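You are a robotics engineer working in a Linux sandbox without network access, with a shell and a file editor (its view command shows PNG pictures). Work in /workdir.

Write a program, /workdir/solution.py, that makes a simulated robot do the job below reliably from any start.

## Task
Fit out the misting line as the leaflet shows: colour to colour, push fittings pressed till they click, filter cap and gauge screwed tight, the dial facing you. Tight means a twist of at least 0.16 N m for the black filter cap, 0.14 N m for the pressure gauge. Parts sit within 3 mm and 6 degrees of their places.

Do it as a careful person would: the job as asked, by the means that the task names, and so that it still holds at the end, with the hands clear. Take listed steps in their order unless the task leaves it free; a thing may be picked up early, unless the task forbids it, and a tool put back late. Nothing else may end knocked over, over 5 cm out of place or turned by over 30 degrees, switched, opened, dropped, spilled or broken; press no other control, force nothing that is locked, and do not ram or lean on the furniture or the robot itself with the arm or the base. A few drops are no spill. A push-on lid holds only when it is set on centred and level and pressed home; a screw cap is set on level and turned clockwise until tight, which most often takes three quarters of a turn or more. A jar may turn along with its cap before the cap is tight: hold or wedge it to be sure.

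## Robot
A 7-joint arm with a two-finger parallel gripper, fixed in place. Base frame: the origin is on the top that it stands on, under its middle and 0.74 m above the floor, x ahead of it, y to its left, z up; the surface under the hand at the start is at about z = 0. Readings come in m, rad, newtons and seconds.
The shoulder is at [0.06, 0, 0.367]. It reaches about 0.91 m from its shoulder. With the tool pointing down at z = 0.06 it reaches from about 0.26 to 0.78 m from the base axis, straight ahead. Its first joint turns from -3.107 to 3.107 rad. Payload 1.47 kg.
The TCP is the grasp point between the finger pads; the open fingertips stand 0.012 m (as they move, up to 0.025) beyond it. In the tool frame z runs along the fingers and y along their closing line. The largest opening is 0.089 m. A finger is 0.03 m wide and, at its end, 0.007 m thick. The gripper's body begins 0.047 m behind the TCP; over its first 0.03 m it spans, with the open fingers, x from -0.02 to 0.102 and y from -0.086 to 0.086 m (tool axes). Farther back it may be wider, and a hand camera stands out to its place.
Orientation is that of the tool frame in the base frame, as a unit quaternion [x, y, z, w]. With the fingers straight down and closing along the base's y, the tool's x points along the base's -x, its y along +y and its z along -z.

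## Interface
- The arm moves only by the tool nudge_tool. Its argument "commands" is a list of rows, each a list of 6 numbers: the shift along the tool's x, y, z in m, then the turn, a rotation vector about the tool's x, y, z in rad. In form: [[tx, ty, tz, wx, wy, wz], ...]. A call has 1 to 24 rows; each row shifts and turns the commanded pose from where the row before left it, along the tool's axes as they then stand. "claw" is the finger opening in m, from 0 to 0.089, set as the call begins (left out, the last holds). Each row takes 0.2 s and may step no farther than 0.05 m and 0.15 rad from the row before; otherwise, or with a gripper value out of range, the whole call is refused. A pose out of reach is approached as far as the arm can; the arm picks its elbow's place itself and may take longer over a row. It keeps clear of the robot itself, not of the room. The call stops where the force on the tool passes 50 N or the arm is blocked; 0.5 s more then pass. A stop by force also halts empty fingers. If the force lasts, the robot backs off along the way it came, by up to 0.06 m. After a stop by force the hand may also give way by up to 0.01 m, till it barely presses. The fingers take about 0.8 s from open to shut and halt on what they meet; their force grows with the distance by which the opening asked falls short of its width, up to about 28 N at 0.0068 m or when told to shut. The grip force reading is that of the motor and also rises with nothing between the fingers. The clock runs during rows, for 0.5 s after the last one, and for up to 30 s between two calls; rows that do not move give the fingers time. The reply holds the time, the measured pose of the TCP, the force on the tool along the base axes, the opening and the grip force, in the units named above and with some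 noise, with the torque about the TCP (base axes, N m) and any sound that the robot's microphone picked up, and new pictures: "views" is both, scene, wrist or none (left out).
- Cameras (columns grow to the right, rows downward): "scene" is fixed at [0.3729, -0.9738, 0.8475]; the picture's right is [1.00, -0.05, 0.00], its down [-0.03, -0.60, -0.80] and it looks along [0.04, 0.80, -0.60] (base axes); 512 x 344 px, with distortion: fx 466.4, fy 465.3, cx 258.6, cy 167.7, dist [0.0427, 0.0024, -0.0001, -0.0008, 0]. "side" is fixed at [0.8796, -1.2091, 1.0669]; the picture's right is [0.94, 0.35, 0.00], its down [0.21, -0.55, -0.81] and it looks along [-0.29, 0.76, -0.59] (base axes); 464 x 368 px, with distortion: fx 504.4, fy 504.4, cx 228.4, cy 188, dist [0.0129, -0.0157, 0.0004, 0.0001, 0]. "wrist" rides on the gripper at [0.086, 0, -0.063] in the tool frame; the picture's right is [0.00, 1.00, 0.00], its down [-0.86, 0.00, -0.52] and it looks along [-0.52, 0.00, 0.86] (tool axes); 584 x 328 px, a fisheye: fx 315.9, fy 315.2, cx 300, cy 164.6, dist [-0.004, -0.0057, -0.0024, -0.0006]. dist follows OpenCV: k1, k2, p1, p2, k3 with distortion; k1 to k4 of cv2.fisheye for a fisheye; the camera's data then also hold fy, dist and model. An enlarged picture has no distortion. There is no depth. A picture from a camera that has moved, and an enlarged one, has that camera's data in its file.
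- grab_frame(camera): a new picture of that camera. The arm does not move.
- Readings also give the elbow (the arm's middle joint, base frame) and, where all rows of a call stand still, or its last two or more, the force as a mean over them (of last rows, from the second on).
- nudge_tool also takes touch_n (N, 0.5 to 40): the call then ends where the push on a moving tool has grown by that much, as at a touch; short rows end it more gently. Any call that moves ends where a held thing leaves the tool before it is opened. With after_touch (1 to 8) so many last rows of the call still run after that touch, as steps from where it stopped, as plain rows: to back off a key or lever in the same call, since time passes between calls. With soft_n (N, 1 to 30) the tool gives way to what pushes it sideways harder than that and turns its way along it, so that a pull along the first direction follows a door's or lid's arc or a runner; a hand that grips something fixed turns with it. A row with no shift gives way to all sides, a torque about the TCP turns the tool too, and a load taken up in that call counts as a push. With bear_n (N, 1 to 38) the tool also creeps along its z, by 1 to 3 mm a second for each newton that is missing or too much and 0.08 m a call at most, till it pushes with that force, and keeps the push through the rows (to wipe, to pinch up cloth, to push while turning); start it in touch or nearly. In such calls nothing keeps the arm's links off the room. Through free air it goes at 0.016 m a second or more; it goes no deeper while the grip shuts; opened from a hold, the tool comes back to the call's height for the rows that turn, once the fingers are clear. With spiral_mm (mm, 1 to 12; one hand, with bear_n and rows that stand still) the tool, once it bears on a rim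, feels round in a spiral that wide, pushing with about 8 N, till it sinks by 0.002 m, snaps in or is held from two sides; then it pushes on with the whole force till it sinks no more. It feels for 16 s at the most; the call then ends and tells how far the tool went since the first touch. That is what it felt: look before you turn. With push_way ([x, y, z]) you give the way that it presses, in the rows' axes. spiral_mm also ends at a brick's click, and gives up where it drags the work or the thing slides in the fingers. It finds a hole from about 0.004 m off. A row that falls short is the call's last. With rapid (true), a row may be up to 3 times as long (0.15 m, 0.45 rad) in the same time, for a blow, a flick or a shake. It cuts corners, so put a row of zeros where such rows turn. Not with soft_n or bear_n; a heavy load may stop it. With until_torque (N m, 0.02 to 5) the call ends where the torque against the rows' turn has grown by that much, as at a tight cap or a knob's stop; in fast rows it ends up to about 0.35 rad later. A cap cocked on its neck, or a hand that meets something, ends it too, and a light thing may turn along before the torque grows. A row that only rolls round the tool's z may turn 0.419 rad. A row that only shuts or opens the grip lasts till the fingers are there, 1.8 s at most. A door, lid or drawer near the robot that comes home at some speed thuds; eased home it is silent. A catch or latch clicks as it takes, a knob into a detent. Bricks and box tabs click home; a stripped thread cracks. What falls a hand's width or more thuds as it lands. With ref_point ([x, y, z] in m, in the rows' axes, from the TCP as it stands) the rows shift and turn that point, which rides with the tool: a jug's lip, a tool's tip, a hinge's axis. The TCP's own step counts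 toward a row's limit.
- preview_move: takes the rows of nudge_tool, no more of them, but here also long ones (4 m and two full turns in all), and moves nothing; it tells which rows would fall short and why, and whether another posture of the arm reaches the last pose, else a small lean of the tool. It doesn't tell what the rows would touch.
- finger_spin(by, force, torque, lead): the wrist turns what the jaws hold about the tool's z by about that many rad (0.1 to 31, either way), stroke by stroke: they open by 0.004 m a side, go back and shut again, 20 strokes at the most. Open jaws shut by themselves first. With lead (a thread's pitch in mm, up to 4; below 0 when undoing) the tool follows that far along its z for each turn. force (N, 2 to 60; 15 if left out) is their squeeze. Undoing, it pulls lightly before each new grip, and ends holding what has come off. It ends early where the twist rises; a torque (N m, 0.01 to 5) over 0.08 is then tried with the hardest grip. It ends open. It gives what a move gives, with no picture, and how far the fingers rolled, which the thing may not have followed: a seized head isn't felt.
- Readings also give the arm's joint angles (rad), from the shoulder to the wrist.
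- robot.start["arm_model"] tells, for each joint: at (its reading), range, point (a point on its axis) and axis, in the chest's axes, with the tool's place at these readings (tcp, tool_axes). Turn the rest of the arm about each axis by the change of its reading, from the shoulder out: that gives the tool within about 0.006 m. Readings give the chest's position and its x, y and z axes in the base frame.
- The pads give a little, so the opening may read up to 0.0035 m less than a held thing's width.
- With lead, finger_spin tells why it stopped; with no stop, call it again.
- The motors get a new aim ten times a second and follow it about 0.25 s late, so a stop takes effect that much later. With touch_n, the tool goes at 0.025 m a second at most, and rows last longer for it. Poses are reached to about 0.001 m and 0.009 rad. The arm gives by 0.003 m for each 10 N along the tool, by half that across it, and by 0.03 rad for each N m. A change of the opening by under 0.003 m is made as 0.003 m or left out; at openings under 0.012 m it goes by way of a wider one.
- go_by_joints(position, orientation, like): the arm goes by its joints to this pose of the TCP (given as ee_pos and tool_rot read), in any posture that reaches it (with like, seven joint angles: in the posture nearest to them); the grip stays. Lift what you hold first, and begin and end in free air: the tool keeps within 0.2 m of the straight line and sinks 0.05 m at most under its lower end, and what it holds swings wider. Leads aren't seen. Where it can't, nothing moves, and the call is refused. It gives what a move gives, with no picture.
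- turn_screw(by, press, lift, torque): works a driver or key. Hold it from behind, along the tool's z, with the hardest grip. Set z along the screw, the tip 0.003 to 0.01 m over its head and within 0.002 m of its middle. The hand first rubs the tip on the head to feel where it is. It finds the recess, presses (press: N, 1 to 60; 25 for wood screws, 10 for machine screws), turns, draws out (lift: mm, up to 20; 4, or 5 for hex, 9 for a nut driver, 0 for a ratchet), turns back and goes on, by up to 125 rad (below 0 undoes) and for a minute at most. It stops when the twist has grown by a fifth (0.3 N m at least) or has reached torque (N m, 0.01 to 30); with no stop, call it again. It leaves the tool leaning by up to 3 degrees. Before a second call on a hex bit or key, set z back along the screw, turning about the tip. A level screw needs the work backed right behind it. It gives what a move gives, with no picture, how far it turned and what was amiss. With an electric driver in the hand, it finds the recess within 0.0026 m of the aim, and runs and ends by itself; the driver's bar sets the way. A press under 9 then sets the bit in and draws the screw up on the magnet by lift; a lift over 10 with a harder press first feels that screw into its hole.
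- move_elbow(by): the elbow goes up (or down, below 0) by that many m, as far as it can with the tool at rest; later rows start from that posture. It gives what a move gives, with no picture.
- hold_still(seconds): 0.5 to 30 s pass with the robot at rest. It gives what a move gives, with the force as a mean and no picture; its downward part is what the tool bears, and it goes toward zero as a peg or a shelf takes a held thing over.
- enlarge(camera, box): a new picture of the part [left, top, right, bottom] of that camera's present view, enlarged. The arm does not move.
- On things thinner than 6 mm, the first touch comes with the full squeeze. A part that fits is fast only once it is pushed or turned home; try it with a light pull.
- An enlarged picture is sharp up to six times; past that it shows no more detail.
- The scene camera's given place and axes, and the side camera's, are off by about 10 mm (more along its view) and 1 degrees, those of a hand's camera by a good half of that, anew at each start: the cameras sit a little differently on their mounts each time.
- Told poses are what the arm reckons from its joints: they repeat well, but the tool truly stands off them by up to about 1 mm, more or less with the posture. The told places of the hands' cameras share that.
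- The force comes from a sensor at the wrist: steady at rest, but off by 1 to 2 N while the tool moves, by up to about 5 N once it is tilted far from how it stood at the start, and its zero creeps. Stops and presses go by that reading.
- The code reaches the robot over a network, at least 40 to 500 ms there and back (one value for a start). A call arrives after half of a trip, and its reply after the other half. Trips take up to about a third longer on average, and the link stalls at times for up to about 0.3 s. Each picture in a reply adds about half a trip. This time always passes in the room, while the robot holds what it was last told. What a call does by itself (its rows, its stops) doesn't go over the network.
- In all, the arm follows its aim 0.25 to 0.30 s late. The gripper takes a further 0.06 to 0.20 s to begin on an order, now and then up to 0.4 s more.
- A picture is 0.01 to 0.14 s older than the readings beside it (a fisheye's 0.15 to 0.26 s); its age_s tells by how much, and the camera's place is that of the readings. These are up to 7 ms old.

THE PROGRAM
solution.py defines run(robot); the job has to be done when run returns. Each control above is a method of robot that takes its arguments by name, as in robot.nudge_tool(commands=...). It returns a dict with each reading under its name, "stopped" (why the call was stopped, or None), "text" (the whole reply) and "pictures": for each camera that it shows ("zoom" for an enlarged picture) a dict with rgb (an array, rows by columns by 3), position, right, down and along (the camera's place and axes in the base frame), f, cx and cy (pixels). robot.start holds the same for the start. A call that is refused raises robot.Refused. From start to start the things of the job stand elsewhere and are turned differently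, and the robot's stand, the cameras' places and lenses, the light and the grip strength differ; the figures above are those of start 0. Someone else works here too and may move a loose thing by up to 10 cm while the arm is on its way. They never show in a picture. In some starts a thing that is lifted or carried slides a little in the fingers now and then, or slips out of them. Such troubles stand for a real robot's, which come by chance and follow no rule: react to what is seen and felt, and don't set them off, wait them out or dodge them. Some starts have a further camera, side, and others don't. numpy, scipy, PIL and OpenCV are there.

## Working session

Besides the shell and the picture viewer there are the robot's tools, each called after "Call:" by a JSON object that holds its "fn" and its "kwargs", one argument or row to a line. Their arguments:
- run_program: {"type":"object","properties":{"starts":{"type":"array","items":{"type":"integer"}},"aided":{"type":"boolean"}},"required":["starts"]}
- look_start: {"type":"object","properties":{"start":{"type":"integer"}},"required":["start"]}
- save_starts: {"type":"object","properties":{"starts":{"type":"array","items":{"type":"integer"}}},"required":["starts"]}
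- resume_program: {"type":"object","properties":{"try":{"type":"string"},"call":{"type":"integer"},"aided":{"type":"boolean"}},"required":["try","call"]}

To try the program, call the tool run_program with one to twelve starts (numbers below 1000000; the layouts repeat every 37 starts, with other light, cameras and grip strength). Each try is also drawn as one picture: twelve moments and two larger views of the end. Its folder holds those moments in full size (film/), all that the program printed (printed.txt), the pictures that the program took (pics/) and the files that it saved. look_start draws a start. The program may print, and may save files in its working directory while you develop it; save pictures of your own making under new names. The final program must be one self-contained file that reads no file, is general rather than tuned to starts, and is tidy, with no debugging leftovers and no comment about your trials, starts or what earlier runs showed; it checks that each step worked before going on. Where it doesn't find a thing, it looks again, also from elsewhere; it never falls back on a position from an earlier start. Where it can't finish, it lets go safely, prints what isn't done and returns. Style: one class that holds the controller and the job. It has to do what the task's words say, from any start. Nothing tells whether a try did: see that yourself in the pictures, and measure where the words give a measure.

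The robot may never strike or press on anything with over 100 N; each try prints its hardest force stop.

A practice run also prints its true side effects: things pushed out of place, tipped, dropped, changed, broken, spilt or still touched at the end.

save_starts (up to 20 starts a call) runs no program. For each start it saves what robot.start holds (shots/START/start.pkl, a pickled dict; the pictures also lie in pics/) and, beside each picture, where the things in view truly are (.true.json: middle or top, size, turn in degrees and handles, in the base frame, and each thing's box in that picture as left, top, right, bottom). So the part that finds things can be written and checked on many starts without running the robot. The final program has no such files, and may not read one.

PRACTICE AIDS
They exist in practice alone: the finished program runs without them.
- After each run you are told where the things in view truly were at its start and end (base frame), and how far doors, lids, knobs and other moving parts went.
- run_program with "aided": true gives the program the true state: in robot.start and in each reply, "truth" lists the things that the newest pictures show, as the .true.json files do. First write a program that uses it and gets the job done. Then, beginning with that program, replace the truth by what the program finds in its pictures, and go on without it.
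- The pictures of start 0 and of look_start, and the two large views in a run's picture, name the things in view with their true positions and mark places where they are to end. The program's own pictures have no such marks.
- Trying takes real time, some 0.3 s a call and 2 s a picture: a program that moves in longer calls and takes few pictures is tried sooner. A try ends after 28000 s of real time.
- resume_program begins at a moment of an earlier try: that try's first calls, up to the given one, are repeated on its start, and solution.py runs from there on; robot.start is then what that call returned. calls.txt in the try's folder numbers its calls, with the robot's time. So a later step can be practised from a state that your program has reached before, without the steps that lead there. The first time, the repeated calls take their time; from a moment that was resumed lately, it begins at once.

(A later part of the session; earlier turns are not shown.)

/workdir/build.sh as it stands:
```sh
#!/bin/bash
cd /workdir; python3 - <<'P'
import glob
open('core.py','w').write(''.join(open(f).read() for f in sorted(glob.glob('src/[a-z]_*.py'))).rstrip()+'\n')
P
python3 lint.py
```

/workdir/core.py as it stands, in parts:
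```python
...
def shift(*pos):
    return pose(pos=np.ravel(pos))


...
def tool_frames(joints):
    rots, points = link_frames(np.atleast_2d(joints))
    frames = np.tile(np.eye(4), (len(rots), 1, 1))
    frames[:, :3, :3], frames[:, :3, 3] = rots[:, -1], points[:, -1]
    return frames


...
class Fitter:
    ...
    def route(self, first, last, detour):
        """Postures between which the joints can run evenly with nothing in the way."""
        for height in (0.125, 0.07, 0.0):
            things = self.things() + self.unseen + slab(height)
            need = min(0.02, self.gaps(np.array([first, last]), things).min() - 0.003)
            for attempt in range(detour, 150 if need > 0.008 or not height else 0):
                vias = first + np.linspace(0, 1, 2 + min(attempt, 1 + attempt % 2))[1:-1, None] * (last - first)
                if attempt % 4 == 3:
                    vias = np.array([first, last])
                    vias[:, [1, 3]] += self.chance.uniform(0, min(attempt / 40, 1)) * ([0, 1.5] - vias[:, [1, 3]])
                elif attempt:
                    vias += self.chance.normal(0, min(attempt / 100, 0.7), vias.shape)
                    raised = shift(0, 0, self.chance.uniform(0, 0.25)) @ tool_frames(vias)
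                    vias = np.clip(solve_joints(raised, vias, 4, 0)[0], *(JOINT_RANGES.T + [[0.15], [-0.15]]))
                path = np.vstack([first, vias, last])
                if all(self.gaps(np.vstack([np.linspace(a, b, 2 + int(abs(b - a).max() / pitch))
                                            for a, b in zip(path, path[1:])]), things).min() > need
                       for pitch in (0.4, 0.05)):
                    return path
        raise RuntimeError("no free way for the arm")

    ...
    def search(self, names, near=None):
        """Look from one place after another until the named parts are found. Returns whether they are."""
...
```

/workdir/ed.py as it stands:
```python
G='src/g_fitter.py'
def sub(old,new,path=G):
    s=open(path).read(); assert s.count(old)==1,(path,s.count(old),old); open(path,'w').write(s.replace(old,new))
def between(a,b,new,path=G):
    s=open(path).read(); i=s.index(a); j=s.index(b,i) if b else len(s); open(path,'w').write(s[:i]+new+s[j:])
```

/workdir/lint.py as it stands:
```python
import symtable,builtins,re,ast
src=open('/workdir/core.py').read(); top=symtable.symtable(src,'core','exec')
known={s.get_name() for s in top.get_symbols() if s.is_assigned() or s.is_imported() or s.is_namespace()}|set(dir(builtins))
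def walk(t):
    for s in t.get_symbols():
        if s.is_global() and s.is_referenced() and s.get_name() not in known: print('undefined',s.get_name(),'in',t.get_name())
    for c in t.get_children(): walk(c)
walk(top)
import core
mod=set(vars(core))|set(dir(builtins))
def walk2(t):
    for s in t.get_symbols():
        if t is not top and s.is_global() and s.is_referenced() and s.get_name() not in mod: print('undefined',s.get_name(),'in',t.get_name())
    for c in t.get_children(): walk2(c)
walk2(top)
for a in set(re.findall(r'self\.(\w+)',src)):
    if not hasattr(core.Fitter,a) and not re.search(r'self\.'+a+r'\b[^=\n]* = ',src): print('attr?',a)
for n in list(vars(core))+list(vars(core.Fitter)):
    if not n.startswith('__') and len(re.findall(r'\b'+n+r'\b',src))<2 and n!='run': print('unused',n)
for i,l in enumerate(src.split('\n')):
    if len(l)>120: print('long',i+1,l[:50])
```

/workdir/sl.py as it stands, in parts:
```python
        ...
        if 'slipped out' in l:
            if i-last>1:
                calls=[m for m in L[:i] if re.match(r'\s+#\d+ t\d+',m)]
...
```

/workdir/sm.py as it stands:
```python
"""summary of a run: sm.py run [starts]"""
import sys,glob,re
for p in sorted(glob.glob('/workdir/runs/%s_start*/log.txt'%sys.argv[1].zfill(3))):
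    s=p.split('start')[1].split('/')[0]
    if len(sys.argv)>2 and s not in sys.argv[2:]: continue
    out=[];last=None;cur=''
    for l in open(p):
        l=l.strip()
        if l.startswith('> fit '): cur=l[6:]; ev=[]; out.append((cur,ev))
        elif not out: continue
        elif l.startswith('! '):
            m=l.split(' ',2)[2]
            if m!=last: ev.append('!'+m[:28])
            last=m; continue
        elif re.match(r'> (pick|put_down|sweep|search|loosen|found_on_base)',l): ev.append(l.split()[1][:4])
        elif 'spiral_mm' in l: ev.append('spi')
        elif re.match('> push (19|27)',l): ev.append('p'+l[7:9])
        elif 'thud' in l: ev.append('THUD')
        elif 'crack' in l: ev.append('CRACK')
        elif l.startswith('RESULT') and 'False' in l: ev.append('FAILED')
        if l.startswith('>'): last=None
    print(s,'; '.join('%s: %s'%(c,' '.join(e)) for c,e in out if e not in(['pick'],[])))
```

Call:
{"fn": "run_program", "kwargs": {
  "starts": [324,65,248,491,740,741,742,743,744,745,746,747],
  "aided": true
}}

```text
start 324: the program ran to its end; ended at 2049 s after 1434 calls; force stops 0; side effects: none; picture: runs/042_start324/film.png
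truly, at the start (base frame, m): filter screen middle [0.219, 0.217, 0.033], turned -113.0 degrees; black filter cap middle [0.292, 0.061, 0.016], turned 148.0 degrees; pressure gauge middle [0.358, -0.358, 0.01], turned -126.0 degrees; red tap knob middle [0.399, 0.169, 0.013], turned 126.0 degrees; white bung middle [0.415, 0.067, 0.013], turned -148.0 degrees; blue riser middle [0.344, -0.104, 0.046], turned -84.0 degrees; yellow riser middle [0.35, -0.154, 0.056], turned -84.0 degrees; green riser middle [0.339, -0.054, 0.066], turned -84.0 degrees; blue check valve middle [0.127, -0.186, 0.013], turned 86.0 degrees; yellow check valve middle [0.452, -0.456, 0.013], turned -106.0 degrees; green check valve middle [0.297, -0.545, 0.013], turned 165.0 degrees; blue mist nozzle middle [0.207, -0.537, 0.009], turned -88.0 degrees; yellow mist nozzle middle [0.087, -0.412, 0.009], turned -3.0 degrees; green mist nozzle middle [0.026, -0.318, 0.009], turned 3.0 degrees; riser holder middle [0.349, -0.144, 0.011], turned -84.0 degrees; misting leaflet middle [0.531, -0.183, 0.133], turned -90.0 degrees
truly, at the end (base frame, m): filter screen middle [0.183, 0.015, 0.055], turned -114.0 degrees; black filter cap middle [0.183, 0.015, 0.079], turned 73.0 degrees; pressure gauge middle [0.183, -0.115, 0.089], turned -90.0 degrees; red tap knob middle [0.183, -0.05, 0.071], turned -157.0 degrees; white bung middle [0.183, -0.34, 0.067], turned 123.0 degrees; blue riser middle [0.183, -0.18, 0.09], turned 127.0 degrees; yellow riser middle [0.183, -0.235, 0.1], turned -113.0 degrees; green riser middle [0.183, -0.29, 0.11], turned -129.0 degrees; blue check valve middle [0.183, -0.18, 0.135], turned 63.0 degrees; yellow check valve middle [0.183, -0.235, 0.155], turned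 -164.0 degrees; green check valve middle [0.183, -0.29, 0.175], turned -61.0 degrees; blue mist nozzle middle [0.183, -0.18, 0.16], turned 44.0 degrees; yellow mist nozzle middle [0.183, -0.235, 0.18], turned 180.0 degrees; green mist nozzle middle [0.183, -0.29, 0.2], turned -150.0 degrees; riser holder middle [0.349, -0.144, 0.011], turned -84.0 degrees; misting leaflet middle [0.531, -0.183, 0.133], turned -90.0 degrees
blue valve: there is no room for the fingers
blue valve: it had to be slid out into the open
knob: the grip has failed
knob: the arm refuses the way
The misting line is fitted out.
real 1974 robot 1504 calls 1417

start 65: the program ran to its end; ended at 1994 s after 1477 calls; force stops 0; side effects: none; picture: runs/042_start65/film.png
truly, at the start (base frame, m): filter screen middle [0.219, 0.217, 0.033], turned -113.0 degrees; black filter cap middle [0.292, 0.061, 0.016], turned 148.0 degrees; pressure gauge middle [0.358, -0.358, 0.01], turned -126.0 degrees; red tap knob middle [0.399, 0.169, 0.013], turned 126.0 degrees; white bung middle [0.415, 0.067, 0.013], turned -148.0 degrees; blue riser middle [0.344, -0.104, 0.046], turned -84.0 degrees; yellow riser middle [0.35, -0.154, 0.056], turned -84.0 degrees; green riser middle [0.339, -0.054, 0.066], turned -84.0 degrees; blue check valve middle [0.127, -0.186, 0.013], turned 86.0 degrees; yellow check valve middle [0.452, -0.456, 0.013], turned -106.0 degrees; green check valve middle [0.297, -0.545, 0.013], turned 165.0 degrees; blue mist nozzle middle [0.207, -0.537, 0.009], turned -88.0 degrees; yellow mist nozzle middle [0.087, -0.412, 0.009], turned -3.0 degrees; green mist nozzle middle [0.026, -0.318, 0.009], turned 3.0 degrees; misting leaflet middle [0.531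, -0.183, 0.133], turned -90.0 degrees; riser holder middle [0.349, -0.144, 0.011], turned -84.0 degrees
truly, at the end (base frame, m): filter screen middle [0.183, 0.015, 0.055], turned -128.0 degrees; black filter cap middle [0.183, 0.015, 0.079], turned 88.0 degrees; pressure gauge middle [0.183, -0.115, 0.089], turned -90.0 degrees; red tap knob middle [0.183, -0.05, 0.071], turned -145.0 degrees; white bung middle [0.183, -0.34, 0.067], turned 107.0 degrees; blue riser middle [0.183, -0.18, 0.09], turned 7.0 degrees; yellow riser middle [0.183, -0.235, 0.1], turned 95.0 degrees; green riser middle [0.183, -0.29, 0.11], turned -143.0 degrees; blue check valve middle [0.183, -0.18, 0.135], turned 43.0 degrees; yellow check valve middle [0.183, -0.235, 0.155], turned -179.0 degrees; green check valve middle [0.183, -0.29, 0.175], turned -60.0 degrees; blue mist nozzle middle [0.183, -0.18, 0.16], turned 45.0 degrees; yellow mist nozzle middle [0.183, -0.235, 0.18], turned -173.0 degrees; green mist nozzle middle [0.183, -0.29, 0.2], turned -150.0 degrees; riser holder middle [0.349, -0.144, 0.011], turned -84.0 degrees; misting leaflet middle [0.531, -0.183, 0.133], turned -90.0 degrees
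cap: it can't be made out from here and needs a look from elsewhere
knob: the arm refuses the way
knob: the arm refuses the way
knob: the arm refuses the way
The misting line is fitted out.
real 1919 robot 1490 calls 1421

start 248: the program ran to its end; ended at 1742 s after 1145 calls; force stops 0; side effects: none; picture: runs/042_start248/film.png
truly, at the start (base frame, m): filter screen middle [0.063, 0.334, 0.033], turned -170.0 degrees; black filter cap middle [0.328, 0.201, 0.016], turned -91.0 degrees; pressure gauge middle [0.75, -0.068, 0.01], turned 54.0 degrees; red tap knob middle [0.321, -0.056, 0.013], turned -111.0 degrees; white bung middle [0.21, 0.253, 0.013], turned -144.0 degrees; blue riser middle [0.43, 0.105, 0.046], turned -43.0 degrees; yellow riser middle [0.467, 0.071, 0.056], turned -43.0 degrees; green riser middle [0.393, 0.139, 0.066], turned -43.0 degrees; blue check valve middle [0.591, -0.265, 0.013], turned -116.0 degrees; yellow check valve middle [0.594, -0.13, 0.013], turned 32.0 degrees; green check valve middle [0.311, -0.14, 0.013], turned 148.0 degrees; blue mist nozzle middle [0.72, -0.128, 0.009], turned 173.0 degrees; yellow mist nozzle middle [0.628, -0.227, 0.009], turned -54.0 degrees; green mist nozzle middle [0.391, -0.071, 0.009], turned 107.0 degrees; riser holder middle [0.46, 0.078, 0.011], turned -43.0 degrees
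truly, at the end (base frame, m): filter screen middle [0.261, 0.14, 0.055], turned 115.0 degrees; black filter cap middle [0.26, 0.14, 0.079], turned -76.0 degrees; pressure gauge middle [0.352, 0.048, 0.089], turned -44.0 degrees; red tap knob middle [0.306, 0.094, 0.071], turned -125.0 degrees; white bung middle [0.511, -0.111, 0.068], turned 125.0 degrees; blue riser middle [0.398, 0.002, 0.09], turned -57.0 degrees; yellow riser middle [0.437, -0.037, 0.1], turned -57.0 degrees; green riser middle [0.476, -0.076, 0.11], turned -87.0 degrees; blue check valve middle [0.398, 0.002, 0.135], turned 61.0 degrees; yellow check valve middle [0.437, -0.037, 0.155], turned -135.0 degrees; green check valve middle [0.476, -0.076, 0.175], turned -88.0 degrees; blue mist nozzle middle [0.398, 0.002, 0.161], turned 105.0 degrees; yellow mist nozzle middle [0.437, -0.037, 0.18], turned -135.0 degrees; green mist nozzle middle [0.476, -0.076, 0.2], turned -115.0 degrees; riser holder middle [0.46, 0.078, 0.011], turned -43.0 degrees
green nozzle: there is no room for the fingers
green nozzle: it had to be slid out into the open
The misting line is fitted out.
real 1759 robot 1277 calls 1145

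start 491: the program ran to its end; ended at 1675 s after 1175 calls; force stops 0; side effects: none; picture: runs/042_start491/film.png
truly, at the start (base frame, m): filter screen middle [0.069, 0.414, 0.033], turned -156.0 degrees; black filter cap middle [0.28, 0.304, 0.016], turned -139.0 degrees; pressure gauge middle [0.432, 0.243, 0.01], turned 57.0 degrees; red tap knob middle [0.252, 0.411, 0.013], turned 172.0 degrees; white bung middle [0.142, 0.438, 0.013], turned 167.0 degrees; blue riser middle [0.364, 0.184, 0.046], turned -39.0 degrees; yellow riser middle [0.403, 0.153, 0.056], turned -39.0 degrees; green riser middle [0.325, 0.215, 0.066], turned -39.0 degrees; blue check valve middle [0.297, -0.191, 0.013], turned 119.0 degrees; yellow check valve middle [0.6, -0.153, 0.013], turned 131.0 degrees; green check valve middle [0.56, -0.194, 0.013], turned -5.0 degrees; blue mist nozzle middle [0.194, 0.076, 0.009], turned 48.0 degrees; yellow mist nozzle middle [0.573, 0.012, 0.009], turned -22.0 degrees; green mist nozzle middle [0.554, -0.047, 0.009], turned 14.0 degrees; riser holder middle [0.395, 0.159, 0.011], turned -39.0 degrees; misting leaflet middle [0.541, 0.357, 0.133], turned -45.0 degrees
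truly, at the end (base frame, m): filter screen middle [0.189, 0.21, 0.055], turned -156.0 degrees; black filter cap middle [0.19, 0.211, 0.079], turned -154.0 degrees; pressure gauge middle [0.281, 0.119, 0.089], turned -45.0 degrees; red tap knob middle [0.235, 0.165, 0.071], turned -174.0 degrees; white bung middle [0.441, -0.04, 0.068], turned 92.0 degrees; blue riser middle [0.327, 0.073, 0.09], turned -54.0 degrees; yellow riser middle [0.366, 0.034, 0.1], turned -54.0 degrees; green riser middle [0.405, -0.005, 0.11], turned -83.0 degrees; blue check valve middle [0.327, 0.073, 0.135], turned 60.0 degrees; yellow check valve middle [0.366, 0.034, 0.155], turned 44.0 degrees; green check valve middle [0.405, -0.005, 0.175], turned 0.0 degrees; blue mist nozzle middle [0.327, 0.073, 0.16], turned 102.0 degrees; yellow mist nozzle middle [0.366, 0.034, 0.181], turned -120.0 degrees; green mist nozzle middle [0.405, -0.005, 0.2], turned -60.0 degrees; riser holder middle [0.395, 0.159, 0.011], turned -39.0 degrees
cap: the hand has no room to turn
The misting line is fitted out.
real 1651 robot 1255 calls 1174

start 740: the program ran to its end; ended at 2049 s after 1194 calls; force stops 1, the hardest at 50 N; side effects: none; picture: runs/042_start740/film.png
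truly, at the start (base frame, m): filter screen middle [0.322, 0.163, 0.033], turned -127.0 degrees; black filter cap middle [0.311, 0.347, 0.016], turned 86.0 degrees; pressure gauge middle [0.331, 0.011, 0.021], turned -148.0 degrees; red tap knob middle [0.452, 0.231, 0.013], turned -164.0 degrees; white bung middle [0.333, 0.232, 0.013], turned 130.0 degrees; blue riser middle [0.443, 0.13, 0.046], turned -43.0 degrees; yellow riser middle [0.48, 0.096, 0.056], turned -43.0 degrees; green riser middle [0.407, 0.164, 0.066], turned -43.0 degrees; blue check valve middle [0.429, -0.239, 0.013], turned 124.0 degrees; yellow check valve middle [0.625, -0.143, 0.013], turned -10.0 degrees; green check valve middle [0.545, -0.236, 0.013], turned -113.0 degrees; blue mist nozzle middle [0.591, -0.06, 0.009], turned -174.0 degrees; yellow mist nozzle middle [0.71, 0.003, 0.009], turned 9.0 degrees; green mist nozzle middle [0.661, -0.053, 0.009], turned 119.0 degrees
truly, at the end (base frame, m): filter screen middle [0.26, 0.14, 0.055], turned -116.0 degrees; black filter cap middle [0.26, 0.14, 0.079], turned 72.0 degrees; pressure gauge middle [0.352, 0.048, 0.089], turned -45.0 degrees; red tap knob middle [0.306, 0.094, 0.071], turned -150.0 degrees; white bung middle [0.511, -0.111, 0.067], turned 56.0 degrees; blue riser middle [0.398, 0.002, 0.09], turned -58.0 degrees; yellow riser middle [0.437, -0.037, 0.1], turned -58.0 degrees; green riser middle [0.476, -0.076, 0.11], turned -88.0 degrees; blue check valve middle [0.398, 0.002, 0.135], turned 61.0 degrees; yellow check valve middle [0.437, -0.037, 0.155], turned -141.0 degrees; green check valve middle [0.476, -0.076, 0.175], turned 45.0 degrees; blue mist nozzle middle [0.398, 0.002, 0.16], turned 11.0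 degrees; yellow mist nozzle middle [0.437, -0.037, 0.18], turned -146.0 degrees; green mist nozzle middle [0.476, -0.076, 0.2], turned -89.0 degrees; riser holder middle [0.473, 0.103, 0.011], turned -43.0 degrees
blue nozzle: the grip has failed
The misting line is fitted out.
real 1921 robot 1475 calls 1193

start 741: the program ran to its end; ended at 2003 s after 1231 calls; force stops 0; side effects: none; picture: runs/042_start741/film.png
truly, at the start (base frame, m): filter screen middle [0.158, 0.383, 0.033], turned 122.0 degrees; black filter cap middle [0.228, 0.312, 0.016], turned -36.0 degrees; pressure gauge middle [0.566, 0.022, 0.01], turned -149.0 degrees; red tap knob middle [0.301, 0.418, 0.013], turned 114.0 degrees; white bung middle [0.195, 0.107, 0.013], turned -63.0 degrees; blue riser middle [0.384, 0.2, 0.046], turned -45.0 degrees; yellow riser middle [0.419, 0.165, 0.056], turned -45.0 degrees; green riser middle [0.349, 0.235, 0.066], turned -45.0 degrees; blue check valve middle [0.248, -0.035, 0.013], turned 119.0 degrees; yellow check valve middle [0.528, 0.154, 0.013], turned -164.0 degrees; green check valve middle [0.308, -0.137, 0.013], turned -123.0 degrees; blue mist nozzle middle [0.52, 0.05, 0.009], turned 74.0 degrees; yellow mist nozzle middle [0.414, 0.071, 0.009], turned -100.0 degrees; green mist nozzle middle [0.507, -0.051, 0.009], turned -102.0 degrees; misting leaflet middle [0.582, 0.298, 0.133], turned -45.0 degrees; riser holder middle [0.412, 0.172, 0.011], turned -45.0 degrees
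truly, at the end (base frame, m): filter screen middle [0.19, 0.211, 0.055], turned 137.0 degrees; black filter cap middle [0.19, 0.211, 0.079], turned -34.0 degrees; pressure gauge middle [0.281, 0.119, 0.089], turned -46.0 degrees; red tap knob middle [0.235, 0.165, 0.071], turned 144.0 degrees; white bung middle [0.441, -0.04, 0.067], turned 64.0 degrees; blue riser middle [0.327, 0.073, 0.09], turned -56.0 degrees; yellow riser middle [0.366, 0.034, 0.1], turned -61.0 degrees; green riser middle [0.405, -0.005, 0.11], turned -90.0 degrees; blue check valve middle [0.327, 0.073, 0.135], turned 39.0 degrees; yellow check valve middle [0.366, 0.034, 0.155], turned -120.0 degrees; green check valve middle [0.405, -0.005, 0.175], turned -60.0 degrees; blue mist nozzle middle [0.327, 0.073, 0.16], turned 89.0 degrees; yellow mist nozzle middle [0.366, 0.034, 0.18], turned 102.0 degrees; green mist nozzle middle [0.405, -0.005, 0.2], turned -87.0 degrees; riser holder middle [0.412, 0.172, 0.011], turned -45.0 degrees; misting leaflet middle [0.582, 0.298, 0.133], turned -45.0 degrees
yellow nozzle: it has slipped out of the fingers
The misting line is fitted out.
real 1914 robot 1471 calls 1230

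start 742: the program ran to its end; ended at 2215 s after 1170 calls; force stops 0; side effects: none; picture: runs/042_start742/film.png
truly, at the start (base frame, m): filter screen middle [0.288, 0.173, 0.033], turned 47.0 degrees; black filter cap middle [0.139, -0.161, 0.016], turned 76.0 degrees; pressure gauge middle [0.143, -0.5, 0.01], turned -137.0 degrees; red tap knob middle [0.422, 0.06, 0.013], turned -6.0 degrees; white bung middle [0.325, 0.064, 0.013], turned -180.0 degrees; blue riser middle [0.342, -0.15, 0.046], turned -94.0 degrees; yellow riser middle [0.339, -0.2, 0.056], turned -94.0 degrees; green riser middle [0.346, -0.1, 0.066], turned -94.0 degrees; blue check valve middle [0.111, -0.44, 0.013], turned -16.0 degrees; yellow check valve middle [0.434, -0.524, 0.013], turned 16.0 degrees; green check valve middle [0.431, -0.257, 0.013], turned -41.0 degrees; blue mist nozzle middle [0.282, -0.44, 0.009], turned -147.0 degrees; yellow mist nozzle middle [0.337, -0.348, 0.009], turned 108.0 degrees; green mist nozzle middle [0.214, -0.428, 0.009], turned 154.0 degrees; misting leaflet middle [0.582, -0.15, 0.133], turned -90.0 degrees; riser holder middle [0.339, -0.19, 0.011], turned -94.0 degrees
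truly, at the end (base frame, m): filter screen middle [0.233, 0.015, 0.055], turned -103.0 degrees; black filter cap middle [0.233, 0.015, 0.079], turned 137.0 degrees; pressure gauge middle [0.233, -0.115, 0.089], turned -89.0 degrees; red tap knob middle [0.233, -0.05, 0.071], turned 129.0 degrees; white bung middle [0.233, -0.34, 0.068], turned 135.0 degrees; blue riser middle [0.233, -0.18, 0.09], turned -124.0 degrees; yellow riser middle [0.233, -0.235, 0.1], turned -110.0 degrees; green riser middle [0.233, -0.29, 0.11], turned -139.0 degrees; blue check valve middle [0.233, -0.18, 0.135], turned 76.0 degrees; yellow check valve middle [0.233, -0.235, 0.155], turned -1.0 degrees; green check valve middle [0.233, -0.29, 0.175], turned -15.0 degrees; blue mist nozzle middle [0.233, -0.18, 0.16], turned 45.0 degrees; yellow mist nozzle middle [0.233, -0.235, 0.18], turned -179.0 degrees; green mist nozzle middle [0.233, -0.29, 0.2], turned -30.0 degrees; riser holder middle [0.339, -0.19, 0.011], turned -94.0 degrees
gauge: it can't be made out from here and needs a look from elsewhere
gauge: it is not where it was
The misting line is fitted out.
real 1935 robot 1565 calls 1167

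start 743: the program ran to its end; ended at 1799 s after 1183 calls; force stops 1, the hardest at 50 N; side effects: none; picture: runs/042_start743/film.png
truly, at the start (base frame, m): filter screen middle [0.43, 0.07, 0.033], turned -124.0 degrees; black filter cap middle [0.165, -0.177, 0.016], turned 97.0 degrees; pressure gauge middle [0.493, -0.198, 0.01], turned -128.0 degrees; red tap knob middle [0.399, 0.005, 0.013], turned 8.0 degrees; white bung middle [0.495, -0.028, 0.013], turned 35.0 degrees; blue riser middle [0.384, -0.138, 0.046], turned -84.0 degrees; yellow riser middle [0.389, -0.188, 0.056], turned -84.0 degrees; green riser middle [0.379, -0.089, 0.066], turned -84.0 degrees; blue check valve middle [0.565, -0.411, 0.013], turned -117.0 degrees; yellow check valve middle [0.469, -0.469, 0.013], turned -169.0 degrees; green check valve middle [0.436, -0.406, 0.013], turned -114.0 degrees; blue mist nozzle middle [0.352, -0.443, 0.009], turned 165.0 degrees; yellow mist nozzle middle [0.187, -0.445, 0.009], turned -124.0 degrees; green mist nozzle middle [0.136, -0.3, 0.009], turned 133.0 degrees; misting leaflet middle [0.632, -0.15, 0.133], turned -90.0 degrees; riser holder middle [0.388, -0.178, 0.011], turned -84.0 degrees
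truly, at the end (base frame, m): filter screen middle [0.283, 0.015, 0.055], turned -124.0 degrees; black filter cap middle [0.283, 0.015, 0.079], turned 128.0 degrees; pressure gauge middle [0.283, -0.115, 0.089], turned -90.0 degrees; red tap knob middle [0.283, -0.05, 0.071], turned -65.0 degrees; white bung middle [0.283, -0.34, 0.068], turned -10.0 degrees; blue riser middle [0.283, -0.18, 0.09], turned -99.0 degrees; yellow riser middle [0.283, -0.235, 0.1], turned -97.0 degrees; green riser middle [0.283, -0.29, 0.11], turned -130.0 degrees; blue check valve middle [0.283, -0.18, 0.135], turned 12.0 degrees; yellow check valve middle [0.283, -0.235, 0.155], turned 2.0 degrees; green check valve middle [0.283, -0.29, 0.175], turned -15.0 degrees; blue mist nozzle middle [0.283, -0.18, 0.16], turned 45.0 degrees; yellow mist nozzle middle [0.283, -0.235, 0.18], turned -180.0 degrees; green mist nozzle middle [0.283, -0.29, 0.2], turned -180.0 degrees; riser holder middle [0.388, -0.178, 0.011], turned -84.0 degrees
The misting line is fitted out.
real 1681 robot 1319 calls 1183

start 744: the program ran to its end; ended at 1915 s after 1245 calls; force stops 2, the hardest at 50 N; side effects: none; picture: runs/042_start744/film.png
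truly, at the start (base frame, m): filter screen middle [0.253, -0.126, 0.033], turned -72.0 degrees; black filter cap middle [0.349, 0.152, 0.016], turned 25.0 degrees; pressure gauge middle [0.506, 0.114, 0.01], turned 54.0 degrees; red tap knob middle [0.214, 0.223, 0.013], turned 90.0 degrees; white bung middle [0.304, 0.28, 0.013], turned -140.0 degrees; blue riser middle [0.438, 0.064, 0.046], turned -44.0 degrees; yellow riser middle [0.474, 0.029, 0.056], turned -44.0 degrees; green riser middle [0.402, 0.098, 0.066], turned -44.0 degrees; blue check valve middle [0.703, -0.15, 0.013], turned 35.0 degrees; yellow check valve middle [0.577, 0.035, 0.013], turned 157.0 degrees; green check valve middle [0.611, -0.088, 0.013], turned -137.0 degrees; blue mist nozzle middle [0.401, -0.151, 0.009], turned 116.0 degrees; yellow mist nozzle middle [0.663, -0.38, 0.009], turned -32.0 degrees; green mist nozzle middle [0.455, -0.265, 0.009], turned -34.0 degrees; misting leaflet middle [0.623, 0.199, 0.133], turned -45.0 degrees; riser holder middle [0.467, 0.036, 0.011], turned -44.0 degrees
truly, at the end (base frame, m): filter screen middle [0.26, 0.069, 0.055], turned -27.0 degrees; black filter cap middle [0.26, 0.069, 0.079], turned -80.0 degrees; pressure gauge middle [0.352, -0.023, 0.089], turned -45.0 degrees; red tap knob middle [0.306, 0.023, 0.071], turned 15.0 degrees; white bung middle [0.511, -0.182, 0.067], turned 130.0 degrees; blue riser middle [0.398, -0.069, 0.09], turned -74.0 degrees; yellow riser middle [0.437, -0.107, 0.1], turned -75.0 degrees; green riser middle [0.476, -0.146, 0.11], turned -73.0 degrees; blue check valve middle [0.398, -0.069, 0.135], turned 43.0 degrees; yellow check valve middle [0.437, -0.107, 0.155], turned 28.0 degrees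; green check valve middle [0.476, -0.146, 0.175], turned -90.0 degrees; blue mist nozzle middle [0.398, -0.069, 0.16], turned -146.0 degrees; yellow mist nozzle middle [0.437, -0.107, 0.18], turned -120.0 degrees; green mist nozzle middle [0.476, -0.146, 0.2], turned -105.0 degrees; riser holder middle [0.467, 0.037, 0.011], turned -44.0 degrees
blue nozzle: there is no room for the fingers
The misting line is fitted out.
real 1888 robot 1444 calls 1244

start 745: the program ran to its end; ended at 1965 s after 1202 calls; force stops 0; side effects: none; picture: runs/042_start745/film.png
truly, at the start (base frame, m): filter screen middle [0.438, 0.163, 0.033], turned 164.0 degrees; black filter cap middle [0.392, 0.006, 0.016], turned 17.0 degrees; pressure gauge middle [0.455, -0.197, 0.01], turned -141.0 degrees; red tap knob middle [0.333, 0.178, 0.013], turned -125.0 degrees; white bung middle [0.136, -0.177, 0.013], turned -72.0 degrees; blue riser middle [0.335, -0.205, 0.046], turned -83.0 degrees; yellow riser middle [0.34, -0.255, 0.056], turned -83.0 degrees; green riser middle [0.329, -0.155, 0.066], turned -83.0 degrees; blue check valve middle [0.336, -0.579, 0.013], turned -5.0 degrees; yellow check valve middle [0.352, -0.083, 0.013], turned 77.0 degrees; green check valve middle [0.087, -0.446, 0.013], turned -124.0 degrees; blue mist nozzle middle [0.211, -0.431, 0.009], turned -138.0 degrees; yellow mist nozzle middle [0.305, -0.518, 0.009], turned -170.0 degrees; green mist nozzle middle [0.179, -0.608, 0.009], turned -15.0 degrees; misting leaflet middle [0.582, -0.15, 0.133], turned -90.0 degrees; riser holder middle [0.339, -0.245, 0.011], turned -84.0 degrees
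truly, at the end (base frame, m): filter screen middle [0.233, 0.015, 0.055], turned 29.0 degrees; black filter cap middle [0.233, 0.015, 0.079], turned -50.0 degrees; pressure gauge middle [0.233, -0.115, 0.089], turned -90.0 degrees; red tap knob middle [0.233, -0.05, 0.071], turned 4.0 degrees; white bung middle [0.233, -0.34, 0.068], turned 96.0 degrees; blue riser middle [0.233, -0.18, 0.09], turned -99.0 degrees; yellow riser middle [0.233, -0.235, 0.1], turned -98.0 degrees; green riser middle [0.233, -0.29, 0.11], turned -114.0 degrees; blue check valve middle [0.233, -0.18, 0.135], turned -1.0 degrees; yellow check valve middle [0.233, -0.235, 0.155], turned 0.0 degrees; green check valve middle [0.233, -0.29, 0.175], turned -61.0 degrees; blue mist nozzle middle [0.233, -0.18, 0.16], turned 45.0 degrees; yellow mist nozzle middle [0.233, -0.235, 0.18], turned 180.0 degrees; green mist nozzle middle [0.233, -0.29, 0.2], turned -117.0 degrees; riser holder middle [0.339, -0.245, 0.011], turned -84.0 degrees
The misting line is fitted out.
real 1810 robot 1460 calls 1199

start 746: the program ran to its end; ended at 1715 s after 1213 calls; force stops 1, the hardest at 50 N; side effects: none; picture: runs/042_start746/film.png
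truly, at the start (base frame, m): filter screen middle [0.251, 0.441, 0.033], turned 134.0 degrees; black filter cap middle [0.336, 0.212, 0.016], turned 114.0 degrees; pressure gauge middle [0.453, 0.155, 0.01], turned 51.0 degrees; red tap knob middle [0.178, 0.272, 0.013], turned 172.0 degrees; white bung middle [0.408, 0.348, 0.013], turned -109.0 degrees; blue riser middle [0.495, 0.063, 0.046], turned -34.0 degrees; yellow riser middle [0.536, 0.035, 0.056], turned -34.0 degrees; green riser middle [0.454, 0.091, 0.066], turned -34.0 degrees; blue check valve middle [0.554, -0.153, 0.013], turned 94.0 degrees; yellow check valve middle [0.675, -0.145, 0.013], turned 64.0 degrees; green check valve middle [0.319, -0.049, 0.013], turned 120.0 degrees; blue mist nozzle middle [0.507, -0.192, 0.009], turned 133.0 degrees; yellow mist nozzle middle [0.403, -0.149, 0.009], turned 50.0 degrees; green mist nozzle middle [0.588, -0.243, 0.009], turned -14.0 degrees; misting leaflet middle [0.62, 0.198, 0.133], turned -45.0 degrees; riser holder middle [0.528, 0.04, 0.011], turned -34.0 degrees
truly, at the end (base frame, m): filter screen middle [0.26, 0.14, 0.055], turned 104.0 degrees; black filter cap middle [0.26, 0.14, 0.079], turned 129.0 degrees; pressure gauge middle [0.352, 0.048, 0.089], turned -45.0 degrees; red tap knob middle [0.306, 0.094, 0.071], turned 72.0 degrees; white bung middle [0.511, -0.111, 0.068], turned 169.0 degrees; blue riser middle [0.398, 0.002, 0.09], turned -34.0 degrees; yellow riser middle [0.437, -0.037, 0.1], turned -49.0 degrees; green riser middle [0.476, -0.076, 0.11], turned -64.0 degrees; blue check valve middle [0.398, 0.002, 0.135], turned 45.0 degrees; yellow check valve middle [0.437, -0.037, 0.155], turned 52.0 degrees;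 green check valve middle [0.476, -0.076, 0.175], turned -90.0 degrees; blue mist nozzle middle [0.398, 0.002, 0.16], turned 88.0 degrees; yellow mist nozzle middle [0.437, -0.037, 0.18], turned -135.0 degrees; green mist nozzle middle [0.476, -0.076, 0.2], turned -79.0 degrees; riser holder middle [0.528, 0.041, 0.011], turned -34.0 degrees; misting leaflet middle [0.62, 0.198, 0.133], turned -45.0 degrees
green nozzle: it can't be made out from here and needs a look from elsewhere
green nozzle: it is not where it was
The misting line is fitted out.
real 1731 robot 1306 calls 1213

start 747: the program ran to its end; ended at 1698 s after 1239 calls; force stops 0; side effects: none; picture: runs/042_start747/film.png
truly, at the start (base frame, m): filter screen middle [0.332, 0.22, 0.033], turned 171.0 degrees; pressure gauge middle [0.231, 0.089, 0.017], turned -54.0 degrees; red tap knob middle [0.39, 0.275, 0.013], turned -59.0 degrees; white bung middle [0.344, 0.406, 0.013], turned 107.0 degrees; blue riser middle [0.462, 0.124, 0.046], turned -38.0 degrees; yellow riser middle [0.501, 0.093, 0.056], turned -38.0 degrees; green riser middle [0.423, 0.155, 0.066], turned -38.0 degrees; blue check valve middle [0.494, 0.212, 0.013], turned 116.0 degrees; yellow check valve middle [0.616, -0.238, 0.013], turned 137.0 degrees; green check valve middle [0.646, 0.043, 0.013], turned 133.0 degrees; blue mist nozzle middle [0.63, -0.015, 0.009], turned -47.0 degrees; yellow mist nozzle middle [0.38, -0.132, 0.009], turned -54.0 degrees; green mist nozzle middle [0.319, -0.006, 0.009], turned 70.0 degrees; riser holder middle [0.493, 0.099, 0.011], turned -38.0 degrees
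truly, at the end (base frame, m): filter screen middle [0.26, 0.139, 0.055], turned 157.0 degrees; black filter cap middle [0.26, 0.14, 0.079], turned -68.0 degrees; pressure gauge middle [0.352, 0.048, 0.089], turned -45.0 degrees; red tap knob middle [0.306, 0.094, 0.071], turned -174.0 degrees; white bung middle [0.511, -0.111, 0.067], turned 32.0 degrees; blue riser middle [0.398, 0.002, 0.09], turned -49.0 degrees; yellow riser middle [0.437, -0.037, 0.1], turned -56.0 degrees; green riser middle [0.476, -0.076, 0.11], turned -69.0 degrees; blue check valve middle [0.398, 0.002, 0.135], turned 131.0 degrees; yellow check valve middle [0.437, -0.037, 0.155], turned 30.0 degrees; green check valve middle [0.476, -0.076, 0.175], turned -30.0 degrees; blue mist nozzle middle [0.398, 0.002, 0.16], turned 90.0 degrees; yellow mist nozzle middle [0.437, -0.037, 0.18], turned -135.0 degrees; green mist nozzle middle [0.476, -0.076, 0.2], turned -106.0 degrees; riser holder middle [0.493, 0.099, 0.011], turned -39.0 degrees
green valve: it has slipped out of the fingers
The misting line is fitted out.
real 1693 robot 1272 calls 1237
```

```bash
cd /workdir && cp core.py final_042.py && cp -r src src_042 && python3 sm.py 42; sed -i 's/if i-last>1:/if i-last>3:/' sl.py; python3 sl.py 42; grep -h REFUSED runs/042_start65/log.txt | cut -c1-220 | head -6; grep -c REFUSED runs/042_start*/log.txt | tr '\n' ' '
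```

```text
248 aside green nozzle: !there is no room for the fin swee !it had to be slid out into t sear; gauge: pick loos; knob: pick p19; bung: pick p19; blue valve: pick spi; blue nozzle: pick p19; yellow nozzle: pick spi p19; green nozzle: pick p19
324 aside blue valve: !there is no room for the fin swee !it had to be slid out into t sear; gauge: pick loos; knob: pick !the grip has failed sear pick !the arm refuses the way; bung: pick p19; blue nozzle: pick spi p19; yellow nozzle: pick spi p19 p27; green nozzle: pick p19
491 cap: pick !the hand has no room to turn; gauge: pick loos; bung: pick p19; green riser: pick p19; blue nozzle: pick put_ pick p19; yellow nozzle: pick p19; green nozzle: pick p19
65 aside blue valve: pick put_; cap: pick !it can't be made out from he pick; gauge: pick loos; knob: pick !the arm refuses the way !the arm refuses the way !the arm refuses the way; bung: pick spi p19; blue valve: pick spi; blue nozzle: pick p19; yellow nozzle: pick spi p19 p27; green nozzle: pick spi p19
740 gauge: pick put_ pick loos; bung: pick p19; blue riser: pick p19; green valve: pick spi; blue nozzle: pick !the grip has failed sear pick spi p19; yellow nozzle: pick spi p19; green nozzle: pick p19
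741 gauge: pick loos; bung: pick p19 p27; blue nozzle: pick p19; yellow nozzle: pick put_ THUD !it has slipped out of the fi sear pick spi p19; green nozzle: pick put_ pick p19
742 gauge: pick !it can't be made out from he !it is not where it was sear pick loos; bung: pick p19; yellow valve: pick spi; blue nozzle: pick p19; yellow nozzle: pick p19; green nozzle: pick spi p19
743 gauge: pick loos; bung: pick spi p19; blue valve: pick put_ pick; blue nozzle: pick spi p19; yellow nozzle: pick p19; green nozzle: pick p19
744 aside blue nozzle: pick !there is no room for the fin pick put_; gauge: pick loos; bung: pick p19; blue riser: pick p19; blue nozzle: pick spi p19; yellow nozzle: pick spi p19; green nozzle: pick p19
745 gauge: pick loos; bung: pick p19; yellow valve: pick spi; blue nozzle: pick p19; yellow nozzle: pick spi p19; green nozzle: pick spi p19
746 gauge: pick put_ pick loos; bung: pick p19; blue valve: pick p19; green valve: pick spi; blue nozzle: pick p19; yellow nozzle: pick spi p19; green nozzle: pick !it can't be made out from he !it is not where it was sear pick p19
747 gauge: pick put_ pick loos; bung: pick spi p19; blue riser: pick p19; green valve: pick !it has slipped out of the fi sear pick; blue nozzle: pick p19; yellow nozzle: pick p19; green nozzle: pick put_ pick spi p19
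042_start741 yellow nozzle > route 0 nudge dt 9 grip [417.  86.  28.] [ 460. -219.  178.] [ 461. -219.   82.] thud land [ 486. -190.   -0.]
042_start747 green valve > travel nudge dt 3 grip [647.  42.  30.] [646.  42.  60.] [647.  42. 180.]  land [652.  44.  13.]
   REFUSED go_by_joints it found no way there; nothing moved [-0.39  0.01 -1.11  2.12  1.48  0.13  0.8 ]
   REFUSED go_by_joints it found no way there; nothing moved [ 0.93 -0.75 -1.06  2.83  1.65 -0.61 -1.41]
   REFUSED go_by_joints it found no way there; nothing moved [ 0.7  -0.45 -0.77  2.95  2.57 -0.6  -0.91]
   REFUSED go_by_joints it found no way there; nothing moved [ 0.7  -0.45 -0.77  2.95  2.57 -0.6  -0.91]
   REFUSED go_by_joints it found no way there; nothing moved [ 0.75 -0.58 -0.88  2.93  2.52 -0.68 -0.96]
   REFUSED go_by_joints it found no way there; nothing moved [ 0.77 -0.64 -0.94  2.92  2.49 -0.72 -0.99]
runs/042_start248/log.txt:0 runs/042_start324/log.txt:17 runs/042_start491/log.txt:1 runs/042_start65/log.txt:56 runs/042_start740/log.txt:1 runs/042_start741/log.txt:1 runs/042_start742/log.txt:3 runs/042_start743/log.txt:0 runs/042_start744/log.txt:1 runs/042_start745/log.txt:3 runs/042_start746/log.txt:0 runs/042_start747/log.txt:2 
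```

```bash
cd /workdir && for s in 324 740; do grep -B9 -m1 "! pick the grip has failed" runs/042_start$s/log.txt | cut -c1-170;  grep -A40 -m1 "! pick the grip has failed" runs/042_start$s/log.txt | grep " fit " | head -3; done
```

```text
< travel 4.8s (robot 4.8s)
> scan
  #590 grab_frame 
  #591 enlarge [234, 100, 367, 233]
    fit knob m0.96 s0.95 [399.7 169.5  -0. ] [0.006 0.001 1.   ]
  #592 t965 nudge {'touch_n': 6, 'sum': [4.6, -0.2, 19.3, 0.0, 0.0, 0.0]} [391.4 169.3  62.7] F [-0.1, 0.9, -0.1] [-0.12, -0.03, -0.04] op 0.0508  
  #593 t967 nudge {'touch_n': 6, 'sum': [7.2, 0.4, 28.9, 0.0, 0.0, 0.0]} [392.  169.4  33. ] F [-0.4, 1.1, -0.1] [-0.14, -0.06, -0.05] op 0.0508  
  #594 t968 nudge {'claw': 0.0, 'sum': [0.0, 0.0, 0.0, 0.0, 0.0, 0.0]} [391.8 169.3  32.9] F [-0.25, 1.07, -0.12] [-0.15, -0.03, -0.05] op 0.0  
  #595 t970 nudge {'claw': 0.051, 'sum': [0.0, 0.0, 0.0, 0.0, 0.0, 0.0]} [391.8 169.3  32.9] F [-0.25, 1.06, -0.13] [-0.12, -0.06, -0.05] op 0.0512  
! pick the grip has failed
    fit knob m0.88 s0.80 [425.8 250.   -0. ] [-0.001  0.003  1.   ]
    fit knob m0.90 s0.85 [425.9 249.7  -0.1] [0.002 0.002 1.   ]
    fit knob m0.95 s0.96 [425.7 249.9  -0.1] [-0.002 -0.003  1.   ]
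> scan
  #948 grab_frame 
  #949 enlarge [226, 117, 352, 243]
    fit blue nozzle m0.82 s0.93 [606.  -58.6   9. ] [-0.995 -0.104  0.   ]
    fit blue nozzle m0.82 s0.93 [605.9 -58.6   9. ] [-0.995 -0.104  0.001]
  #950 t1647 nudge {'touch_n': 6, 'sum': [-0.3, -0.2, 19.6, 0.0, 0.0, 0.0]} [590.  -60.7  58.7] F [0.2, -0.6, -0.2] [0.11, 0.04, 0.01] op 0.032  
  #951 t1650 nudge {'touch_n': 6, 'sum': [0.1, -0.4, 30.7, 0.0, 0.0, 0.0]} [589.8 -59.9  28. ] F [0.5, -1.2, -0.2] [0.19, 0.07, 0.0] op 0.032  
  #952 t1651 nudge {'claw': 0.0, 'sum': [0.0, 0.0, 0.0, 0.0, 0.0, 0.0]} [589.8 -59.9  28.1] F [0.33, -1.04, -0.19] [0.15, 0.06, 0.01] op 0.0  
  #953 t1652 nudge {'claw': 0.032, 'sum': [0.0, 0.0, 0.0, 0.0, 0.0, 0.0]} [589.8 -59.9  28.1] F [0.33, -1.02, -0.18] [0.15, 0.06, 0.0] op 0.032  
! pick the grip has failed
    fit blue nozzle m0.88 s0.86 [630.8  -0.3   9. ] [-0.907 -0.421 -0.   ]
    fit blue nozzle m0.77 s0.92 [631.   -0.5   9. ] [-0.906 -0.422 -0.001]
    fit blue nozzle m0.77 s0.92 [631.   -0.5   9. ] [-0.906 -0.422 -0.001]
```

```bash
cd /workdir && for s in 741 747; do grep -B14 -m1 "slipped out" runs/042_start$s/log.txt | grep "HELD\|#" | cut -c1-200; echo; done; python3 - <<'P'
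import glob,re,numpy as np
# second and later inspections of one hold: how far it moved while carried
for p in sorted(glob.glob('/workdir/runs/04[2]_*/log.txt')+glob.glob('/workdir/runs/039_*/log.txt')):
    k=0;out=[]
    for l in open(p):
        if l.startswith('> pick'): k=0
        if l.startswith('HELD'):
            k+=1; m=float(re.search(r'moved (\S+) mm (\S+)',l).group(1))
            if k==2 and m>1.8: out.append(re.sub(r'down.*','',l[5:].strip()))
    if out: print(p.split('/')[3],*out,sep='\n   ')
P
```

```text
  #1026 t1680 nudge {'claw': 0.0, 'sum': [0.0, 0.0, 0.0, 0.0, 0.0, 0.0]} [417.   85.8  28.1] F [0.02, 0.03, 0.08] [0.01, -0.03, -0.02] op 0.0181  
  #1027 t1682 nudge {'touch_n': 15, 'sum': [0.1, -0.1, -30.0, 0.0, 0.0, 0.0]} [417.1  85.7  58.2] F [0.0, -0.2, -0.4] [0.05, -0.02, -0.02] op 0.0181  
  #1028 enlarge [230, 201, 357, 328]
HELD yellow nozzle (x-0.0 d6.0) (x-16.0 d6.0) -> (x-0.4 d5.8) (x-16.4 d5.9) moved 0.7 mm 0.01 rad down [-0.  0.  1.] op 0.0181
  #1029 t1684 nudge {'sum': [0.5, -0.2, -120.0, 0.0, 0.0, 0.0]} [416.7  86.  177.9] F [0.3, 0.0, -0.1] [0.02, 0.02, -0.02] op 0.0181  
  #1030 t1686 go_by {'q': [-0.232, -0.227, 0.044, 2.135, 0.002, 1.176, -1.117], 'dq': 0.03} [476.8 -78.8 382.2] F [0.0, 0.2, -0.3] [-0.02, -0.01, -0.02] op 0.0176  
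  #1031 t1688 go_by {'q': [-0.529, 0.188, 0.024, 2.285, 0.0, 0.667, -1.03], 'dq': 0.02} [ 459.8 -219.3  177.5] F [0.0, 0.1, -0.3] [0.0, -0.02, -0.02] op 0.0176  
  #1032 t1689 nudge {'sum': [-0.3, 0.3, 99.3, 0.0, 0.0, 0.0]} [ 460.9 -219.3   81.9] F [0.0, 0.1, 0.4] [0.0, -0.03, -0.02] op 0.0 stopped in row 4: the held thing left the tool; the commanded pose is 

  #911 t1280 nudge {'touch_n': 6, 'sum': [0.1, 0.4, 0.1, 0.0, 0.0, 0.0]} [647.2  43.1  30.6] F [-0.2, 0.8, 1.2] [-0.14, -0.09, 0.04] op 0.0399  
  #912 t1281 nudge {'touch_n': 6, 'sum': [0.1, 0.4, 0.2, 0.0, 0.0, 0.0]} [646.4  42.5  29.7] F [-0.3, 0.7, 0.9] [-0.13, -0.08, 0.03] op 0.0399  
  #913 t1283 nudge {'claw': 0.0, 'sum': [0.0, 0.0, 0.0, 0.0, 0.0, 0.0]} [646.7  41.5  29.8] F [-0.32, 0.72, 1.18] [-0.14, -0.11, 0.03] op 0.0255  
  #914 t1285 nudge {'touch_n': 15, 'sum': [-7.7, 0.0, -29.0, 0.0, 0.0, 0.0]} [646.3  42.   60.5] F [-0.6, 0.8, 0.7] [-0.13, -0.12, 0.02] op 0.0255  
  #915 enlarge [201, 144, 385, 328]
HELD green valve (x-2.0 d6.4) (x10.0 d9.6) -> (x-2.8 d6.9) (x9.3 d10.0) moved 1.0 mm 0.01 rad down [ 0.26 -0.    0.97] op 0.0255
  #916 t1286 nudge {'sum': [-30.8, 0.1, -116.0, 0.0, 0.0, 0.0]} [647.1  41.8 180.1] F [-0.3, 0.7, 0.9] [-0.11, -0.08, 0.03] op 0.0 stopped in row 5: the held thing left the tool; the commanded pose is

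039_start172
   screen (x-9.7 d1.0) (x-7.7 d8.8) -> (x-10.2 d-0.3) (x-8.0 d7.4) moved 1.9 mm 0.02 rad 
   gauge (x11.6 d5.2) (x11.6 d5.2) -> (x11.9 d5.0) (x11.9 d5.0) moved 2.0 mm 0.04 rad 
   yellow valve (x1.9 d2.8) (x-8.9 d9.0) -> (x2.4 d5.4) (x-8.7 d11.2) moved 3.1 mm 0.04 rad 
039_start539
   gauge (x10.5 d4.5) (x10.5 d4.5) -> (x10.4 d4.3) (x10.4 d4.3) moved 3.5 mm 0.07 rad 
042_start740
   yellow valve (x5.9 d3.9) (x-6.1 d7.2) -> (x6.3 d5.6) (x-5.9 d8.5) moved 2.2 mm 0.03 rad 
042_start741
   blue riser (x-0.2 d-1.2) (x0.1 d21.8) -> (x-0.3 d-4.8) (x0.0 d18.2) moved 3.6 mm 0.01 rad 
042_start745
   cap (x-3.7 d1.7) (x3.3 d23.6) -> (x-1.7 d1.5) (x5.0 d23.4) moved 2.0 mm 0.01 rad 
   gauge (x-10.4 d3.8) (x-10.4 d3.8) -> (x-9.0 d3.5) (x-9.0 d3.5) moved 2.7 mm 0.05 rad 
042_start746
   blue nozzle (x16.2 d5.7) (x0.2 d5.8) -> (x16.3 d7.6) (x0.3 d7.4) moved 1.9 mm 0.02 rad 
```

```bash
cd /workdir && python3 - <<'P'
from ed import *
sub("raised = shift(0, 0, self.chance.uniform(0, 0.25)) @ tool_frames(vias)","raised = shift(0, 0, self.chance.uniform(0, min(attempt / 100, 0.25))) @ tool_frames(vias)")
sub('''"""Postures between which the joints can run evenly with nothing in the way."""''','''"""Postures between which the joints can run evenly with nothing in the way. Detours grow bit by bit."""''')
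P
./build.sh
```

```text
(no output)
```

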